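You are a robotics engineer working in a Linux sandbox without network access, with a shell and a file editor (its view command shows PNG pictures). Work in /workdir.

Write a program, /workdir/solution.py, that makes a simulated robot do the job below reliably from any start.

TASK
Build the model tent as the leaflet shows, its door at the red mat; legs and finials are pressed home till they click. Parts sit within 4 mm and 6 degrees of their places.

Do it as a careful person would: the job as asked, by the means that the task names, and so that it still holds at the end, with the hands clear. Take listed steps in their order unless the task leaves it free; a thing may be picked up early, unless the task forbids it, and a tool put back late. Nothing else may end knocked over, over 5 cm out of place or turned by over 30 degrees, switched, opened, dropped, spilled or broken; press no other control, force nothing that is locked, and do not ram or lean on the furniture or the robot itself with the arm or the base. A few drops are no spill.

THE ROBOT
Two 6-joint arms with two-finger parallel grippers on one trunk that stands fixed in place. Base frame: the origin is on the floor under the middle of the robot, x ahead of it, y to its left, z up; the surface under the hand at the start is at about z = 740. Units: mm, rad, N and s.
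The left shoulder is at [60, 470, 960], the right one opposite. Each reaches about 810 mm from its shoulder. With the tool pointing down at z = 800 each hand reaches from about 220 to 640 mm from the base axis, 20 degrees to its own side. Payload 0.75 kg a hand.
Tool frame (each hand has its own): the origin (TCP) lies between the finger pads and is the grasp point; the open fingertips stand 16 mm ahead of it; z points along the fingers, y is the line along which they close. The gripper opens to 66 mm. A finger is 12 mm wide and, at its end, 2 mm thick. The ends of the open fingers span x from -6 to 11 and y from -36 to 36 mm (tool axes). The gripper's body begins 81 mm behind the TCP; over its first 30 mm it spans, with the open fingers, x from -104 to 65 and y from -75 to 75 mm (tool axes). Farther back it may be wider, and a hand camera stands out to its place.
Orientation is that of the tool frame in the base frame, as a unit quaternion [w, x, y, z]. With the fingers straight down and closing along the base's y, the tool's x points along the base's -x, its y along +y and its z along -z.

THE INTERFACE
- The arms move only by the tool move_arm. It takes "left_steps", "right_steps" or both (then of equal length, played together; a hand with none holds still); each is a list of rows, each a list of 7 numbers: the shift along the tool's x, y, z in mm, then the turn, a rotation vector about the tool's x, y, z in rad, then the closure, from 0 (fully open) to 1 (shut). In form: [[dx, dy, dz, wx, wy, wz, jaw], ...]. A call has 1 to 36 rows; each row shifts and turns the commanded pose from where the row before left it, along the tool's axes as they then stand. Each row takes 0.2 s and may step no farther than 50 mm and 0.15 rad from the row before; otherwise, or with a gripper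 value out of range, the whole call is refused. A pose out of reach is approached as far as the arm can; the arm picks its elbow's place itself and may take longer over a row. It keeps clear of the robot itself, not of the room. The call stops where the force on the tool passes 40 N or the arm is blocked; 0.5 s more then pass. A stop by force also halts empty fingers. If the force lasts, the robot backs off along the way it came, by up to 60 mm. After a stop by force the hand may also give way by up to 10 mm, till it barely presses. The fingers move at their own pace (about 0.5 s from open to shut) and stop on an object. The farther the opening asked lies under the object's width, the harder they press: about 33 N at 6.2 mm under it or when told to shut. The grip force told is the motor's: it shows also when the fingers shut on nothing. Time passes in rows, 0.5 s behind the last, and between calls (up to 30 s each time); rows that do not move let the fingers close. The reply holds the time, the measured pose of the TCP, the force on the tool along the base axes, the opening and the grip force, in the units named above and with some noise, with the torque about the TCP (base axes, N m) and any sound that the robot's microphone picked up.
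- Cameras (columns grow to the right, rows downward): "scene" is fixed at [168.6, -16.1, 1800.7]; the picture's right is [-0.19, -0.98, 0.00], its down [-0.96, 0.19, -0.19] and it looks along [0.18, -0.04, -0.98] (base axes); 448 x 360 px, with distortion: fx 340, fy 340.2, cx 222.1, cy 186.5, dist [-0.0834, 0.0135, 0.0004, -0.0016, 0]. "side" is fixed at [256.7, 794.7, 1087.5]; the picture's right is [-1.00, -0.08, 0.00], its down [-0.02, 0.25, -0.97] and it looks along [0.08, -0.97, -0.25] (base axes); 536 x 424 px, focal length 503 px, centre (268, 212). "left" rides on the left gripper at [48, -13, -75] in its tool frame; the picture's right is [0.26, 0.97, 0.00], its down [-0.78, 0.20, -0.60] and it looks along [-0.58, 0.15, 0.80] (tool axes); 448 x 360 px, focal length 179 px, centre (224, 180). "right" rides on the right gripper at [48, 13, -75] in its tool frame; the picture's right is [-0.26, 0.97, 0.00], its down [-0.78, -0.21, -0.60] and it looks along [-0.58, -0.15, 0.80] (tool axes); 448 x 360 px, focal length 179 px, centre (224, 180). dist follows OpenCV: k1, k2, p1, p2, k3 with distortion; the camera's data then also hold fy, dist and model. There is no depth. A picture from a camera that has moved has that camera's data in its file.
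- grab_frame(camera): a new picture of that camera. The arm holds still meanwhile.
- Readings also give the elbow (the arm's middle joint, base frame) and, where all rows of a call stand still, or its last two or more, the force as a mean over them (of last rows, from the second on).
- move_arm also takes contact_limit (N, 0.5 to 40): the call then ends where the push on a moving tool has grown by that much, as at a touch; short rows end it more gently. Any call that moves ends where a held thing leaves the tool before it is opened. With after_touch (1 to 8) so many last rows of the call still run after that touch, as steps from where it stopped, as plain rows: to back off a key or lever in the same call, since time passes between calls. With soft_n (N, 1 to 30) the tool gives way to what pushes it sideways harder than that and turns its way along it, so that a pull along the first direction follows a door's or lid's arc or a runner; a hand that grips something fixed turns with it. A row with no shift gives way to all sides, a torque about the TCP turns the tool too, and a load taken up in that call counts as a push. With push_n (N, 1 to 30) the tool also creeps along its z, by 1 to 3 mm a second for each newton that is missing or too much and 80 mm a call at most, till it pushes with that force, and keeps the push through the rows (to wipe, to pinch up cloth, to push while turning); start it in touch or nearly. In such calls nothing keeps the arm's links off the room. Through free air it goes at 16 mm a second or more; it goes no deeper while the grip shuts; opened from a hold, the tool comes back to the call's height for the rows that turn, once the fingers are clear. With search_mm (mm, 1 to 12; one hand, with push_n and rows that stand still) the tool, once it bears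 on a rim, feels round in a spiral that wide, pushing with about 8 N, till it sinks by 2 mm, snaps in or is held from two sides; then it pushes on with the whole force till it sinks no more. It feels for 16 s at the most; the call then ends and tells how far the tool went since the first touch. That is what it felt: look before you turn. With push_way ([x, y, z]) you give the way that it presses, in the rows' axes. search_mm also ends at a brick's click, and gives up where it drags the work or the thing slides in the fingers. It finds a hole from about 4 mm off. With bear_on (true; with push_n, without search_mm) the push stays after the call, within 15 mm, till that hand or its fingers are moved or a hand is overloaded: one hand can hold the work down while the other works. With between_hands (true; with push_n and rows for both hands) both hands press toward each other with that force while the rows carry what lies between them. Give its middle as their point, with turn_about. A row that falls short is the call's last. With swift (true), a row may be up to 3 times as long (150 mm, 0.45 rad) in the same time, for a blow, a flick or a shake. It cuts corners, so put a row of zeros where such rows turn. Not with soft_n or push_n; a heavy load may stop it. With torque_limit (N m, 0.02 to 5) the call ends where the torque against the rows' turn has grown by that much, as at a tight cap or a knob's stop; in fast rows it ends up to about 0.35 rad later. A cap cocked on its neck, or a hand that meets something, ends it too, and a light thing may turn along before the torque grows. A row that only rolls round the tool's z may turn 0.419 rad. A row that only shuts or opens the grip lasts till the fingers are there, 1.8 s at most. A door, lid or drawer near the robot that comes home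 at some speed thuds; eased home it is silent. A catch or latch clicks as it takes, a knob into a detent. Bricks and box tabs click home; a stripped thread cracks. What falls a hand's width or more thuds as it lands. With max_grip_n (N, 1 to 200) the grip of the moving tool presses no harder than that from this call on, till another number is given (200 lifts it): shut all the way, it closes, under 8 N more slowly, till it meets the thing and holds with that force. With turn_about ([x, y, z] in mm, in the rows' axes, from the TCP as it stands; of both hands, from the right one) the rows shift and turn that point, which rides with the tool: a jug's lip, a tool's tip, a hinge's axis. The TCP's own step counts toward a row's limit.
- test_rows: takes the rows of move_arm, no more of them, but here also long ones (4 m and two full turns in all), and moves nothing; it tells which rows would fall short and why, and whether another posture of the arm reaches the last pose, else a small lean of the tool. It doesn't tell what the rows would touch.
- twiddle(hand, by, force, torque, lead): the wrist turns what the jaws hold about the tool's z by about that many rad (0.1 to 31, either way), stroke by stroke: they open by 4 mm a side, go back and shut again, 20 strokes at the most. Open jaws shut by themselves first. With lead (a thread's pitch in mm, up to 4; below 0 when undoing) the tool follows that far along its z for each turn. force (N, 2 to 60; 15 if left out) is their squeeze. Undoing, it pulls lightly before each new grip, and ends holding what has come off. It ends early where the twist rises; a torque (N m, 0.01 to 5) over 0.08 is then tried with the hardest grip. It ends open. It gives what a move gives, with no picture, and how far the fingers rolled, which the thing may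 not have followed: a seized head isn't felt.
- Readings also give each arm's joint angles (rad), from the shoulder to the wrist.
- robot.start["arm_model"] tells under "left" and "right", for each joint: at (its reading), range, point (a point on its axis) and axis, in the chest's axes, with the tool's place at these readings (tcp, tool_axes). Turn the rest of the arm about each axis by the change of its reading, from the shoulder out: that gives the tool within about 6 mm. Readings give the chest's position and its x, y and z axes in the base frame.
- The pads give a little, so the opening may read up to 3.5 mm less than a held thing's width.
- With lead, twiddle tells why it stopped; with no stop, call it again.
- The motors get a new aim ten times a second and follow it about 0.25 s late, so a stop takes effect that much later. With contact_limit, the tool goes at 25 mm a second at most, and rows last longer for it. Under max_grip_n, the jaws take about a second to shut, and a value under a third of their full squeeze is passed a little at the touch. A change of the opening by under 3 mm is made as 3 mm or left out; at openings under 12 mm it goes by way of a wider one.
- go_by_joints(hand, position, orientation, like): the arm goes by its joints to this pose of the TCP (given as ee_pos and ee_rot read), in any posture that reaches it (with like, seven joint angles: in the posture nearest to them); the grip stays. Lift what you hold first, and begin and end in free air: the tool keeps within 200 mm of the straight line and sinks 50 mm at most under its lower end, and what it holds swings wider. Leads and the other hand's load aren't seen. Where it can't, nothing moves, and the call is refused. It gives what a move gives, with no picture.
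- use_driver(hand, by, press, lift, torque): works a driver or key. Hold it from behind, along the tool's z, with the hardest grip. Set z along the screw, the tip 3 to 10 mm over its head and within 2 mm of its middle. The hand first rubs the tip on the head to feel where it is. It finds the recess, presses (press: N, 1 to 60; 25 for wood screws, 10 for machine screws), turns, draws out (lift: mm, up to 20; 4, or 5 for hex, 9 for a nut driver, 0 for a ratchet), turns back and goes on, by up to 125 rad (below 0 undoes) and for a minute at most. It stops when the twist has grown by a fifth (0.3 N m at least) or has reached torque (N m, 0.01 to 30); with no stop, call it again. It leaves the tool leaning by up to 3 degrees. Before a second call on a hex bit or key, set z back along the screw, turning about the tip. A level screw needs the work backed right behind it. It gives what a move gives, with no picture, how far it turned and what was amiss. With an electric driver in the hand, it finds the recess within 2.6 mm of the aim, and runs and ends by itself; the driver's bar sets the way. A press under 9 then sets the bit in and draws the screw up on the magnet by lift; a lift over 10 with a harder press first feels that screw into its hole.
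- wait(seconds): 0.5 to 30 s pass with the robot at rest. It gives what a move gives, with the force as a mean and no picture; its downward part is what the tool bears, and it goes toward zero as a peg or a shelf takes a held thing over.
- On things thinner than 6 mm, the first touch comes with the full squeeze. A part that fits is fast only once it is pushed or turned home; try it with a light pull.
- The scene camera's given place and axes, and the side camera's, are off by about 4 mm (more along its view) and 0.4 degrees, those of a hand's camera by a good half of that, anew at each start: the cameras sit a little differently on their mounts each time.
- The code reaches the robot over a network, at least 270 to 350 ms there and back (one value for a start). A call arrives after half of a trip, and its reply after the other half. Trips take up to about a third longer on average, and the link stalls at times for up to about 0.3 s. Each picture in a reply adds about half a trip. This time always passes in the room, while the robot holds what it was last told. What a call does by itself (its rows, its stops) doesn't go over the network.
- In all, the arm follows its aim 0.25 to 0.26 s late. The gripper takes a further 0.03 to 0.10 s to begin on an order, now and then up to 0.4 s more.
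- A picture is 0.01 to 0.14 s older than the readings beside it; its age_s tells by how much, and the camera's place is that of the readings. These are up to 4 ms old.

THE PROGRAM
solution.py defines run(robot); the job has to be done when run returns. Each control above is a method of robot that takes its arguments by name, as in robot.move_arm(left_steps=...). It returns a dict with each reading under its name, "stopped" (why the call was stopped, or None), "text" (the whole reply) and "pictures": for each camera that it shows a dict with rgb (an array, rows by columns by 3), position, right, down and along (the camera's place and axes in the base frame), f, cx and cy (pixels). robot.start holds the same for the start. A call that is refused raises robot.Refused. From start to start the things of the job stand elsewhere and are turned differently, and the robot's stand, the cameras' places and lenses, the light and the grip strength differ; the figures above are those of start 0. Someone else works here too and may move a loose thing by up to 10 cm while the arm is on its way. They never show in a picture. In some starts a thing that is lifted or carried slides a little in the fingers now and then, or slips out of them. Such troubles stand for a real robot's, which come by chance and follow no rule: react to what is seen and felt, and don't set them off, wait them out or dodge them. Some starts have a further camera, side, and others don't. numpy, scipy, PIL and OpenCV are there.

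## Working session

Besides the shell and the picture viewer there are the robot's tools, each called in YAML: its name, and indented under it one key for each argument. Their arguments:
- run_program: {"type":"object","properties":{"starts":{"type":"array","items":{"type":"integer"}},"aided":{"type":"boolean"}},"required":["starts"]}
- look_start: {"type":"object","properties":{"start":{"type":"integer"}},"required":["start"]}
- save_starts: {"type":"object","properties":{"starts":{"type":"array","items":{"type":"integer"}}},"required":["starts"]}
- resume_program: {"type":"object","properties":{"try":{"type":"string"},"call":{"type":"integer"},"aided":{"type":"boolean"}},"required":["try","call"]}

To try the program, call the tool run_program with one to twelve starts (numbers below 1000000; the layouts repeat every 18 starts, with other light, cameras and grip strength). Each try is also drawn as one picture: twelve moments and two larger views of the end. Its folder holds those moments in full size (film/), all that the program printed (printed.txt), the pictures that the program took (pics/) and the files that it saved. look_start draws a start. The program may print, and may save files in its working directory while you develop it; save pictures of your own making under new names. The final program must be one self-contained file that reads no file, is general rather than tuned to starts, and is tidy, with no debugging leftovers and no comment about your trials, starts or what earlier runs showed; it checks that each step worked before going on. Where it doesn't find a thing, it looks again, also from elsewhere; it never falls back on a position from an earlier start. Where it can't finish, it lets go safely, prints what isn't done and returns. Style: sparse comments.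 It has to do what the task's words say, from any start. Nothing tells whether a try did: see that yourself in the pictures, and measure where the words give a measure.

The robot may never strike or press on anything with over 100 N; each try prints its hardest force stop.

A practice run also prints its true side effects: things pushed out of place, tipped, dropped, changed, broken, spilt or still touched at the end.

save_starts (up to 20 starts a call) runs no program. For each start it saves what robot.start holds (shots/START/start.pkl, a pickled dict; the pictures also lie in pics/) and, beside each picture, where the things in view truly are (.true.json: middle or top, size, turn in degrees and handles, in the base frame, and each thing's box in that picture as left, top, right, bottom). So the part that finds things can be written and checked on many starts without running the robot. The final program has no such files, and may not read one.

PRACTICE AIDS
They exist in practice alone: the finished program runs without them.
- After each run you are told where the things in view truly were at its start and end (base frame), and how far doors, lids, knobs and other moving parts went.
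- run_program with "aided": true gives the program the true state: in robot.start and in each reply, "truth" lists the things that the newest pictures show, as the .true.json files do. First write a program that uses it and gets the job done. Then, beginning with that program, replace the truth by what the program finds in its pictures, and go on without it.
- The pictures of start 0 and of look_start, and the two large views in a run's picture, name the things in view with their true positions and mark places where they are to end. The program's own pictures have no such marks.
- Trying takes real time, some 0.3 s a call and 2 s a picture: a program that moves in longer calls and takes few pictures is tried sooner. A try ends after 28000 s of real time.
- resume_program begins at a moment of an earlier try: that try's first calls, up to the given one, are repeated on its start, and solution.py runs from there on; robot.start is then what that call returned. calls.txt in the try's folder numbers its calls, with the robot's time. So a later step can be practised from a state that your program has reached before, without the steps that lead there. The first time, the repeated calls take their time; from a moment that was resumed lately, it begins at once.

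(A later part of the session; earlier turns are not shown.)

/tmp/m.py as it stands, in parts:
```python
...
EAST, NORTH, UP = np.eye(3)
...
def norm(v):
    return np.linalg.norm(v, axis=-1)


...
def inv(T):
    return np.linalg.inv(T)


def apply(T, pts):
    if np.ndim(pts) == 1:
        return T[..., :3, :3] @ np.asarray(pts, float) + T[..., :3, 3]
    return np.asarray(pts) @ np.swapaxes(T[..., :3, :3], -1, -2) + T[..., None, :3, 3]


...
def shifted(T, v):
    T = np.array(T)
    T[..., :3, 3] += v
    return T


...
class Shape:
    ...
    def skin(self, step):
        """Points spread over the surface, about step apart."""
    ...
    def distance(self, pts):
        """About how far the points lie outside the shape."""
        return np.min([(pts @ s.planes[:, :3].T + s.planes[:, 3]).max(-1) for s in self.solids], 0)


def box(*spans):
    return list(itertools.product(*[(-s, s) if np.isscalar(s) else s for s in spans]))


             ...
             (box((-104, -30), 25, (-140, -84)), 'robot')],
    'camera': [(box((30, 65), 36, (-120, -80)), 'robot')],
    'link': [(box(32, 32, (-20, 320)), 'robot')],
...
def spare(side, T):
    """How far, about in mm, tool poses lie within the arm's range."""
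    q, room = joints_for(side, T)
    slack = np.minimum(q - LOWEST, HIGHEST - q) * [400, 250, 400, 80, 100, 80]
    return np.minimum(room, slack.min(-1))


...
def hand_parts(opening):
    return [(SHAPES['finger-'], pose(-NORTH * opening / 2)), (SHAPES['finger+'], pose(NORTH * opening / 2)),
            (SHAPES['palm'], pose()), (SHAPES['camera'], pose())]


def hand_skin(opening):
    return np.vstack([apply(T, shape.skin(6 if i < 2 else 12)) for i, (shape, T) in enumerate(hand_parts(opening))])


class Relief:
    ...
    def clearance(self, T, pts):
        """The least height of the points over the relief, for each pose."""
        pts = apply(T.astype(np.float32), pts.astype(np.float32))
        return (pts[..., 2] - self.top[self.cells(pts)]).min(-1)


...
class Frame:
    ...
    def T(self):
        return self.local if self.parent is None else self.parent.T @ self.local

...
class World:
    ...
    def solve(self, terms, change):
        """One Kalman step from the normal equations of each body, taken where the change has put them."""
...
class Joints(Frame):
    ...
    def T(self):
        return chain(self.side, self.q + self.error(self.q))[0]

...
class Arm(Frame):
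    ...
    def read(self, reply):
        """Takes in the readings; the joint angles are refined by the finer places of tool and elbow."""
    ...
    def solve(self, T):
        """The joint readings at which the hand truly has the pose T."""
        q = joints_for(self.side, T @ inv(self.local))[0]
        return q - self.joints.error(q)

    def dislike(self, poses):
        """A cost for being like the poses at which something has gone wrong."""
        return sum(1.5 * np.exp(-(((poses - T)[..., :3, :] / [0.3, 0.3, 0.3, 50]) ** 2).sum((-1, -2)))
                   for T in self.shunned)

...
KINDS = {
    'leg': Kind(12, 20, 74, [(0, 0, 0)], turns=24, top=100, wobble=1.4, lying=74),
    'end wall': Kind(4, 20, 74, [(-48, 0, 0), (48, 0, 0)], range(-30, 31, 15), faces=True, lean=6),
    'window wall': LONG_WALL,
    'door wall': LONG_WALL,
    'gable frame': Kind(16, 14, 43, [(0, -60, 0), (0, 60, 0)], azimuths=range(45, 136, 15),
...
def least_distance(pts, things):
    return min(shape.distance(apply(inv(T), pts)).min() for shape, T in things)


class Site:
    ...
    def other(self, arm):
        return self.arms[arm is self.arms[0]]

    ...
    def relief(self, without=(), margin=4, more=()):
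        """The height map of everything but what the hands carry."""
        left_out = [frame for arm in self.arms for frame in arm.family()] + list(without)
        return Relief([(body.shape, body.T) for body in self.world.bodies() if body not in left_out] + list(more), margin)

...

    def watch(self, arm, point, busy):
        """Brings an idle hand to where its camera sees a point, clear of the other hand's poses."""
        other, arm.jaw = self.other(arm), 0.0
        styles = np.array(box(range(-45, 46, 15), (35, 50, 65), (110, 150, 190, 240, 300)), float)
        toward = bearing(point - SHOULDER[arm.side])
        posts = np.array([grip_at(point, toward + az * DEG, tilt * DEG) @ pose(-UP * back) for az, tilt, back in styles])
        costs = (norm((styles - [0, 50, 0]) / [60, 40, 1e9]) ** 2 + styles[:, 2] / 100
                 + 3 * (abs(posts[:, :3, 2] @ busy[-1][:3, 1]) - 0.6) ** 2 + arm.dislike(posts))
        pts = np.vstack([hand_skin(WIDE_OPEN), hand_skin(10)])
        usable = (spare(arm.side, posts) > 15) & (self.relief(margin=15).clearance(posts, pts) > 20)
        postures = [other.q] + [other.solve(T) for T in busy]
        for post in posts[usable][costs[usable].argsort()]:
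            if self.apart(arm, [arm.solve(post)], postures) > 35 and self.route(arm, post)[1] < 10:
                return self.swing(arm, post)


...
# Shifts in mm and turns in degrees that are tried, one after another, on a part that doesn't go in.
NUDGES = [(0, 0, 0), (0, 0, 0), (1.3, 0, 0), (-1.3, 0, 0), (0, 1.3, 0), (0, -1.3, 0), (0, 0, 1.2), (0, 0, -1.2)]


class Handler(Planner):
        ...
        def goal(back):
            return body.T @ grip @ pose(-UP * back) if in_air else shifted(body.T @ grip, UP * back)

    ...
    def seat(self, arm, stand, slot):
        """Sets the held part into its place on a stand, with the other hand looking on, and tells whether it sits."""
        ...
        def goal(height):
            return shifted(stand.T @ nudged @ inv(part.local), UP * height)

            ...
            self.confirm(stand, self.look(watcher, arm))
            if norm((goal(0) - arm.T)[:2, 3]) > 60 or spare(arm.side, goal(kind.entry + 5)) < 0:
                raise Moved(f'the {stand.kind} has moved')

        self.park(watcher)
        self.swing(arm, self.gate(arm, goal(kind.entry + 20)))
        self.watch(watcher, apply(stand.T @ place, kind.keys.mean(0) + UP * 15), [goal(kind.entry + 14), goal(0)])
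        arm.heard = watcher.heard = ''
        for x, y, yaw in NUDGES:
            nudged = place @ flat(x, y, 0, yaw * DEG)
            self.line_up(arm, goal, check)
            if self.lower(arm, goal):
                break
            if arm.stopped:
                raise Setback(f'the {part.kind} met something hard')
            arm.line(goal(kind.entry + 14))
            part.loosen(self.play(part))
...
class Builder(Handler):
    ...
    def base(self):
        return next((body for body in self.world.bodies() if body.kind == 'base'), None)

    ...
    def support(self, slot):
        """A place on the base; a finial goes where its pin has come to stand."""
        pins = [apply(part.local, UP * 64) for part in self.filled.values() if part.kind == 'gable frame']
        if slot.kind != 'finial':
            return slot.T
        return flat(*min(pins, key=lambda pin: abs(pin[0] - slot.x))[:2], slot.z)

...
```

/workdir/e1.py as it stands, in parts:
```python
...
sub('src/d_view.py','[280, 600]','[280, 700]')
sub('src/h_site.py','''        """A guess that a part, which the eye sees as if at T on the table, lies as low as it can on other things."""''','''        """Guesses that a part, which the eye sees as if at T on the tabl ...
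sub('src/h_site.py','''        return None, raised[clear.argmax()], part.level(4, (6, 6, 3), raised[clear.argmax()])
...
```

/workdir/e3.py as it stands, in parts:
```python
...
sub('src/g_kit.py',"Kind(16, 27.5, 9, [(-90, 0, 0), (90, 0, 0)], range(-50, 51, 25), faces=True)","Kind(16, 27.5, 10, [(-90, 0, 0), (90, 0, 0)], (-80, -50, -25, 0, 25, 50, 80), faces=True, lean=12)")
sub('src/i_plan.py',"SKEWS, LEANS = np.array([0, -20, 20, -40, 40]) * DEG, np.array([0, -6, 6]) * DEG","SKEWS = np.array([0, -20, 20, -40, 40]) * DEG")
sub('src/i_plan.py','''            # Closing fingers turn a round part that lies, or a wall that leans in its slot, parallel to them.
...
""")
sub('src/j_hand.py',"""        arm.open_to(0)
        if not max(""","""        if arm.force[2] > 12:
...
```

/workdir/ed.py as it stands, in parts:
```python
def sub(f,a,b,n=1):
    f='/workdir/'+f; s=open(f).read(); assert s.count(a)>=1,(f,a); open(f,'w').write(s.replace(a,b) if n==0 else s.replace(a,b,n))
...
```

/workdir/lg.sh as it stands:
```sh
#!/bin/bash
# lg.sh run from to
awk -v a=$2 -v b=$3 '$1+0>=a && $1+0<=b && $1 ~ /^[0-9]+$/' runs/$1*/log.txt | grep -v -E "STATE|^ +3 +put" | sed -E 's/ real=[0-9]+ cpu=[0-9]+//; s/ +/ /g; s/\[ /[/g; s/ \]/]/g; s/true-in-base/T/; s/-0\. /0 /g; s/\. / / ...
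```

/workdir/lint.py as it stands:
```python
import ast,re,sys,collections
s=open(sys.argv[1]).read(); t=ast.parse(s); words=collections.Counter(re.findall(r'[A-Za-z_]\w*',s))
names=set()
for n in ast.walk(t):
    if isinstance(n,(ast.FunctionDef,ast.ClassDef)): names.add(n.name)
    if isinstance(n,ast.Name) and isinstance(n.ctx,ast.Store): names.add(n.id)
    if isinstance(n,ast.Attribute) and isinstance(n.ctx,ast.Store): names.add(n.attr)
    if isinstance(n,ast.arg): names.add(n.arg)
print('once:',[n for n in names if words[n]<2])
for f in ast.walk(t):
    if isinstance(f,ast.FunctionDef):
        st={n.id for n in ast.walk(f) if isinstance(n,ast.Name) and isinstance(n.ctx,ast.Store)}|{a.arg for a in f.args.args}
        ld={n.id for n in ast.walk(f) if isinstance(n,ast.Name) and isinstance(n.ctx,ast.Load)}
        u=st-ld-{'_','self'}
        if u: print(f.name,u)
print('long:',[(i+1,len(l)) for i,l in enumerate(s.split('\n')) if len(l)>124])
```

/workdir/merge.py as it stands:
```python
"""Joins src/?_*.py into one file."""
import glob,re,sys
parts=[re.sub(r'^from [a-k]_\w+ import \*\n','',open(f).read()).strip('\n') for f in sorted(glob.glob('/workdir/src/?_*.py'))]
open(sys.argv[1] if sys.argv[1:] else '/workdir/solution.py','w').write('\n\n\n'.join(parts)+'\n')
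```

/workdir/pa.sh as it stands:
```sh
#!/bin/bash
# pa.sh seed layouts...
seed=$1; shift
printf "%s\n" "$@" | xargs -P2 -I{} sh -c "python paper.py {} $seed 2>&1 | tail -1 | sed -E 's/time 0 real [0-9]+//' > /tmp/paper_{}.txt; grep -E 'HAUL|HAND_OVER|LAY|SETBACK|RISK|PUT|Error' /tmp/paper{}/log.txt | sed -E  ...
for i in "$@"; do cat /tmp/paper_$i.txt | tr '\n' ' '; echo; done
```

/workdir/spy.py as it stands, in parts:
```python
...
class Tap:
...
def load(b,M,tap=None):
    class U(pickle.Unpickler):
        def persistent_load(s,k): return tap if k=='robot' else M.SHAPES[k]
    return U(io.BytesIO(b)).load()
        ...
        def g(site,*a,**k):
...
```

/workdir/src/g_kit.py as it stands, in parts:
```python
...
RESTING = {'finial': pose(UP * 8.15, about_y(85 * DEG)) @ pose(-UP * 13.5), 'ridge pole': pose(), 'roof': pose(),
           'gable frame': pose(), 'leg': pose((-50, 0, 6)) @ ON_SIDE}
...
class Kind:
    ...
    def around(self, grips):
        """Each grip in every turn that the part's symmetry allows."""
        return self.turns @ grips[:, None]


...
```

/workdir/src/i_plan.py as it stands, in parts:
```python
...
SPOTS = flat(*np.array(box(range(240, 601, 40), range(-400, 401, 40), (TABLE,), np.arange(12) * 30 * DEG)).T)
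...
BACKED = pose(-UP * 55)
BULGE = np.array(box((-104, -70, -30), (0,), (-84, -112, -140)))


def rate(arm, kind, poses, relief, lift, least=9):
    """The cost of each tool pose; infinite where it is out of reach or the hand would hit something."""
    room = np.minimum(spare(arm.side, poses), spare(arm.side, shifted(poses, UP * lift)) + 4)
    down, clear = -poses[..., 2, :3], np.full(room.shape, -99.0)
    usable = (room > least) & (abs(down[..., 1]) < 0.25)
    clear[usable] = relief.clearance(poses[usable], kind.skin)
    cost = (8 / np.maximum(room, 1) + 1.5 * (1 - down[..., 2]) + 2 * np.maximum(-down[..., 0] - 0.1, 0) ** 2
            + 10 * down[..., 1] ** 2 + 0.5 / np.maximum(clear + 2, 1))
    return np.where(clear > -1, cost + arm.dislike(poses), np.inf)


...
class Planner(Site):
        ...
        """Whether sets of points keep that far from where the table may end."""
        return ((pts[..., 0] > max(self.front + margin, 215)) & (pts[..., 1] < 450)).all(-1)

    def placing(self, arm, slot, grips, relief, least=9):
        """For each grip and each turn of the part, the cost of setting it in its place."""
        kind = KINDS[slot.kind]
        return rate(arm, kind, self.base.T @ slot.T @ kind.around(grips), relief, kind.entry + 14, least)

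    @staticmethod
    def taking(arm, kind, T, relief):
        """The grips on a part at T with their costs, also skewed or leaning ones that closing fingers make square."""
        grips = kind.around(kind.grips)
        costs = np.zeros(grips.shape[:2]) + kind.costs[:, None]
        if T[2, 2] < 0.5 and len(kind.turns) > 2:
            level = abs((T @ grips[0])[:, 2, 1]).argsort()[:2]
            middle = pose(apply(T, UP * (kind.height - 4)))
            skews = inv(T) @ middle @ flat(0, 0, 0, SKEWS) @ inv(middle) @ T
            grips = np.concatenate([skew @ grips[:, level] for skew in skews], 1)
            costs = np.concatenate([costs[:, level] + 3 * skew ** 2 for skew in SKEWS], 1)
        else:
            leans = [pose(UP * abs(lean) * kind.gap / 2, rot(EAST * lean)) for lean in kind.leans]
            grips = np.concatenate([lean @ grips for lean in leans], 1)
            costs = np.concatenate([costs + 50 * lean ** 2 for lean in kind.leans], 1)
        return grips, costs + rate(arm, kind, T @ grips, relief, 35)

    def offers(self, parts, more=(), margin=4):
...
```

View /workdir/v/a.png

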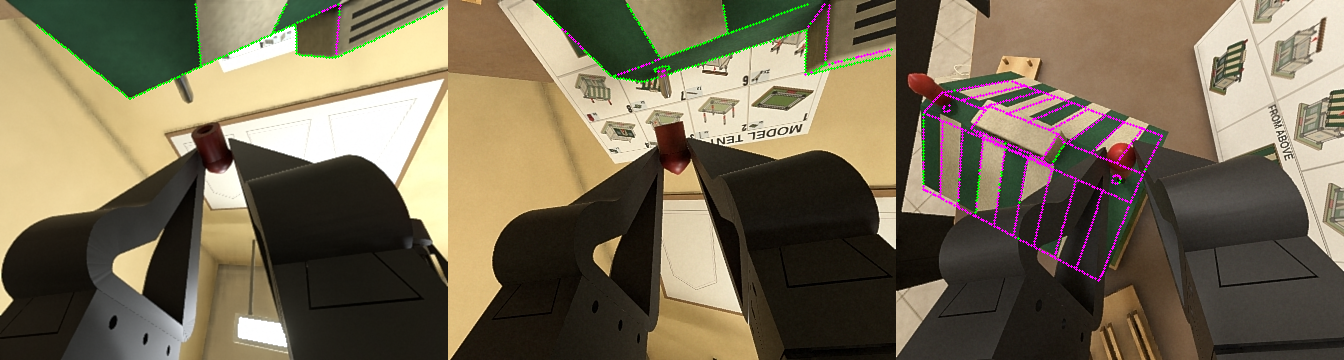

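```bash
cd /workdir && rm -rf src_023 && cp -r src src_023 && cat > e4.py <<'E'
from ed import *
sub('src/i_plan.py','''BULGE = np.array(box((-104, -70, -30), (0,), (-84, -112, -140)))
''','''BULGE = np.array(box((-104, -70, -30), (0,), (-84, -112, -140)))
# The gripper's body with the room that it should have, being placed less exactly than the fingertips.
ELBOW_ROOM = Shape([(box(37, 83, (-110, -74)), 'robot'), (box((-111, -30), 32, (-147, -77)), 'robot'),
                    (box((30, 72), 43, (-127, -68)), 'robot')]).skin(12)
'''.replace('ELBOW_ROOM = Shape([','LEEWAY = Shape([').replace('                    (box((30','                (box((30'))
sub('src/i_plan.py','''    return np.where(clear > -1, cost + arm.dislike(poses), np.inf)
''','''    cost[clear > -1] += 0.8 * (relief.clearance(poses[clear > -1], LEEWAY) < 0)
    return np.where(clear > -1, cost + arm.dislike(poses), np.inf)
''')
sub('src/h_site.py','''    def watch(self, arm, point, busy):''','''    @staticmethod
    def screened(arm, eyes):
        """For places of a camera in a hand's frame, how much that hand hides the key points of what it holds."""
        keys = apply(arm.held.local, KINDS[arm.held.kind].keys + UP * 3)
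        rays = eyes[:, None, None] - keys[:, None]
        pts = keys[:, None] + rays / norm(rays)[..., None] * np.arange(6, 120, 4)[:, None]
        gap = np.min([shape.distance(apply(inv(T), pts)) for shape, T in hand_parts(arm.opening)], (0, 3))
        return np.clip(1 - gap / 4, 0, 1.5).mean(1)

    def watch(self, arm, point, busy):''')
sub('src/h_site.py',"(35, 50, 65), (110","(35, 50, 65, 80), (110")
sub('src/h_site.py',''' - 0.6) ** 2 + arm.dislike(posts))
''',''' - 0.6) ** 2 + arm.dislike(posts)
                 + 1.5 * self.screened(other, (inv(busy[0]) @ posts @ arm.mount)[:, :3, 3]))
''')
sub('src/j_hand.py','''(0, 0, 1.2), (0, 0, -1.2)]
''','''(0, 0, 1.2), (0, 0, -1.2)]
ROUND_NUDGES = NUDGES[:6] + [(2.8 * np.cos(a), 2.8 * np.sin(a), 0) for a in np.array([1, 5, 3, 7, 0, 4, 2, 6]) * np.pi / 4]
''')
sub('src/j_hand.py',"in NUDGES:","in ROUND_NUDGES if len(kind.turns) > 2 else NUDGES:")
E
python e4.py; python merge.py /tmp/m.py && python lint.py /tmp/m.py
cat > t_w.py <<'E'
import sys,glob,re; sys.path.insert(0,'/workdir')
import spy
sys.path.insert(0,sys.argv[1])
import k_build as M, numpy as np
rows=[]
for d in sorted(glob.glob('runs/02[24]_*')):
    txt=open(d+'/log.txt').read()
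    for m in re.finditer(r'(\d+) SEAT (\w+) base \[[^\]]*165\.\]',txt):
        S=spy.load(open(f'{d}/state_{m.group(1)}.pkl','rb').read(),M); arm=next(a for a in S.arms if a.held); got={}
        def swing(a,T): a.joints.q=a.solve(T); got[a]=T
        S.swing=swing
        def stop(a,goal,check): got['g']=goal(27); got['g0']=goal(0); 1/0
        S.line_up=stop
        try: S.seat(arm,S.base,S.support(S.slot))
        except ZeroDivisionError: pass
        w=S.other(arm); eye=(M.inv(got['g'])@w.T@w.mount)[:3,3]; key=M.apply(arm.held.local,M.UP*3); ray=eye-key
        pts=key+np.outer(np.arange(6,120,2),ray/M.norm(ray)); gap=M.least_distance(pts,M.hand_parts(arm.opening))
        body=M.hand_skin(0); body=body[body[:,2]<-79]
        room=max([k for k in (0,2,4,6,8,10,14) if S.relief(margin=k).clearance(got['g0'],body)>k/2] or [-1])
        rows.append((gap,M.norm(ray),room,np.degrees(np.arccos(-w.T[2,2]))))
R=np.array(rows); np.set_printoptions(precision=0,suppress=True,linewidth=200)
print(*R.T,sep='\n')
E
python t_w.py src_023 > /tmp/a1.txt & python t_w.py src > /tmp/a2.txt; wait; cat /tmp/a1.txt /tmp/a2.txt
```

```text
once: ['run']
long: []
[ 1.  3.  3.  4.  3.  5.  2.  5.  6.  1.  2.  7.  7.  4.  2.  5.  5.  6.  2.  0.  6.  3.  5.  4.  1.  4.  2.  3. -2.  1.  7.  2.  3.  2.  3.]
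[192. 192. 192. 192. 192. 192. 192. 273. 273. 192. 192. 192. 192. 192. 322. 234. 196. 234. 192. 269. 234. 192. 235. 235. 270. 192. 192. 193. 228. 270. 192. 192. 192. 189. 192.]
[10. 14. 14.  2. 14. 14. 14. 14. 14. 14. 14. 14. 14. 14. 14. 14. 14. 14. 14. 14. 14. 14. 14. 14. 14. 14. 14.  0.  2. 14. 14. 14. 14. 14. 14.]
[50. 50. 50. 50. 50. 50. 50. 65. 65. 50. 50. 50. 50. 50. 65. 65. 65. 65. 50. 50. 65. 50. 65. 65. 50. 50. 50. 50. 35. 50. 50. 50. 50. 35. 50.]
[4. 6. 6. 4. 4. 5. 3. 5. 6. 4. 5. 7. 7. 4. 8. 5. 5. 6. 3. 5. 6. 6. 5. 4. 4. 7. 4. 6. 7. 6. 7. 5. 5. 6. 5.]
[196. 196. 196. 192. 192. 192. 196. 273. 273. 234. 196. 192. 192. 192. 277. 234. 196. 234. 196. 234. 234. 196. 235. 235. 196. 196. 196. 196. 196. 196. 192. 196. 196. 192. 196.]
[10. 14. 14.  2. 14. 14. 14. 14. 14. 14. 14. 14. 14. 14. 14. 14. 14. 14. 14. 14. 14. 14. 14. 14. 14. 14. 14.  0. 14. 14. 14. 14. 14. 14. 14.]
[65. 65. 65. 50. 50. 50. 65. 65. 65. 65. 65. 50. 50. 50. 80. 65. 65. 65. 65. 65. 65. 65. 65. 65. 65. 65. 65. 65. 65. 65. 50. 65. 65. 50. 65.]
```

```bash
cd /workdir && timeout 570 ./pa.sh 0 0 1 2 3 4 5 6 7 8 9 10 11 12 13 14 15 16 17 | sed -E 's/HAND_OVER [a-z]+ [^;]*;/HO;/g' | cut -c1-200
```

```text
0 left 0 risks 0 calls 280  cpu 19 LAY_DOWN right [ 320. -333. 747.] tilt95;
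1 left 0 risks 0 calls 286  cpu 22 HO;
2 left 0 risks 0 calls 303  cpu 21 HAUL base left [-40. 20.] turn -15;HO;
3 left 0 risks 0 calls 301  cpu 18 HAUL base left [-30. 60.] turn 0;HO;
4 left 0 risks 0 calls 304  cpu 20 HAUL base right [-50. 40.] turn -45;HO;
5 left 0 risks 0 calls 286  cpu 16 HO;
6 left 0 risks 0 calls 298  cpu 15 HAUL base left [-80. 40.] turn -30;HO;HO;
7 left 0 risks 0 calls 284  cpu 17 HO;
8 left 0 risks 0 calls 293  cpu 18 HAUL base left [-80. 40.] turn -75;HO;
9 left 0 risks 0 calls 282  cpu 17 HO;
10 left 0 risks 0 calls 282  cpu 18 HO;
11 left 0 risks 0 calls 305  cpu 24 HAUL base left [-40. 40.] turn 0;HAUL wall holder right [-20. 0.] turn -15;HO;
12 left 0 risks 0 calls 281  cpu 18 HO;
13 left 0 risks 0 calls 286  cpu 20 HO;
14 left 0 risks 0 calls 273  cpu 19 
15 left 0 risks 0 calls 276  cpu 21 
16 left 0 risks 0 calls 306  cpu 19 HAUL base left [-40. 20.] turn 0;HO;HO;
17 left 0 risks 0 calls 355  cpu 23 HAUL base left [-70. 60.] turn 90;HO;HO;HO;LAY_DOWN right [360. -93. 747.] tilt95;LAY_DOWN right [372. -87. 747.] tilt95;
```

```bash
cd /workdir && ./lg.sh 024_start184 453 480 150 | grep -v -E "line|SWING"; cat > t_184.py <<'E'
import sys,glob; sys.path.insert(0,'/workdir')
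import spy, k_build as M, numpy as np
S=spy.load(open(f'runs/024_start184/state_467.pkl','rb').read(),M)
arm=next(a for a in S.arms if a.held); part=arm.held; kind=M.KINDS['finial']; g=M.inv(part.local)
print(S.slot,g.round(2)); poses=(S.base.T@S.slot.T@kind.around(g[None]))[0]
print(M.spare(arm.side,poses).round(),poses[:,2,1].round(2)[:1],S.relief(margin=2).clearance(poses,kind.skin).round())
sp=M.SPOTS[:1]@M.RESTING['finial']@g; print('rest',sp[0,2,:3],S.relief().clearance(M.shifted(sp,[0,-200,0]),kind.skin))
E
python t_184.py
```

```text
 453 look r:fini33/36 | finial[0.2 -2.1 0.1]t85/86
 453 WEIGH finial moved [3 3.2 0] turn [0 0 -179] finial[3.2 1.1 0.1]t85/86
 453 SETBACK in pick the finial has moved
 453 RECOVER t=1097
 453 BEGIN t=1097
 453 PICK right finial [-10 0 20] tilt85 t=1097
 456 look r:fini36/63 | finial[3 1.1 0.1]t85/86
 458 look r:fini39/64 | finial[2.8 1.1 0.1]t85/86
 460 look r:fini48/65 | finial[2.8 1.1 0.1]t85/86
 467 WEIGH finial moved [-0.5 -0.3 1.6] turn [-1.4 2 -0.1] finial[1.9 0.9 1.1]t88/86
 467 look r:fini47/62 | finial[1.9 0.9 1.1]t88/86
 467 PUT_BACK right t=1129
 467 LAY_DOWN right [280 -400 748] tilt92 t=1129
 470 look r:fini43/63 | finial[1.3 -0.2 1.9]t90/87
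 474 look r:fini41/57 base5/82 | finial[2.3 0.7 0.3]t88/86
 474 SETBACK the finial does not reach its place in this grip
 474 RECOVER t=1152
 474 REVIEW t=1152
 476 look s:base81/74 | finial[2.2 0.7 0.3]t88/86
 476 WEIGH finial moved [1.3 -1.6 -0] turn [0 0 166.1] finial[2.5 -1.5 0.2]t85/86
 476 BEGIN t=1158
 476 PICK right finial [-8 0 22] tilt70 t=1158
 478 look r:fini32/62 | finial[2.2 0.7 0.3]t88/86
 478 WEIGH finial moved [0 -0.1 0] turn [0 0 0.6] finial[2.2 0.7 0.3]t88/86
 480 look r:fini37/61 | finial[2.2 0.7 0.3]t88/86
Slot(kind='finial', x=-90, y=0, z=165, yaw=0) [[-0.1  0.   1.  -5.1]
 [-0.   1.  -0.   0. ]
 [-1.  -0.  -0.1 16.9]
 [ 0.   0.   0.   1. ]]
[-258. -231. -195. -152. -102.  -54.  -20.   53.   36.   -2.  -39.    6.   43.   44.  -54.  -60. -112. -161. -203. -237. -262. -277. -282. -275.] [-0.] [  3.   3.   3.   3.   3.   3.   3.  -5. -16. -29. -60. -60. -60. -61. -60. -31. -17.  -5.   3.   3.   3.   3.   3.   3.]
rest [-0. -0. -1.] [-119.]
```

```bash
cd /workdir && python merge.py && python lint.py solution.py; cp solution.py sol_025.py
```

```text
once: ['run']
long: []
```

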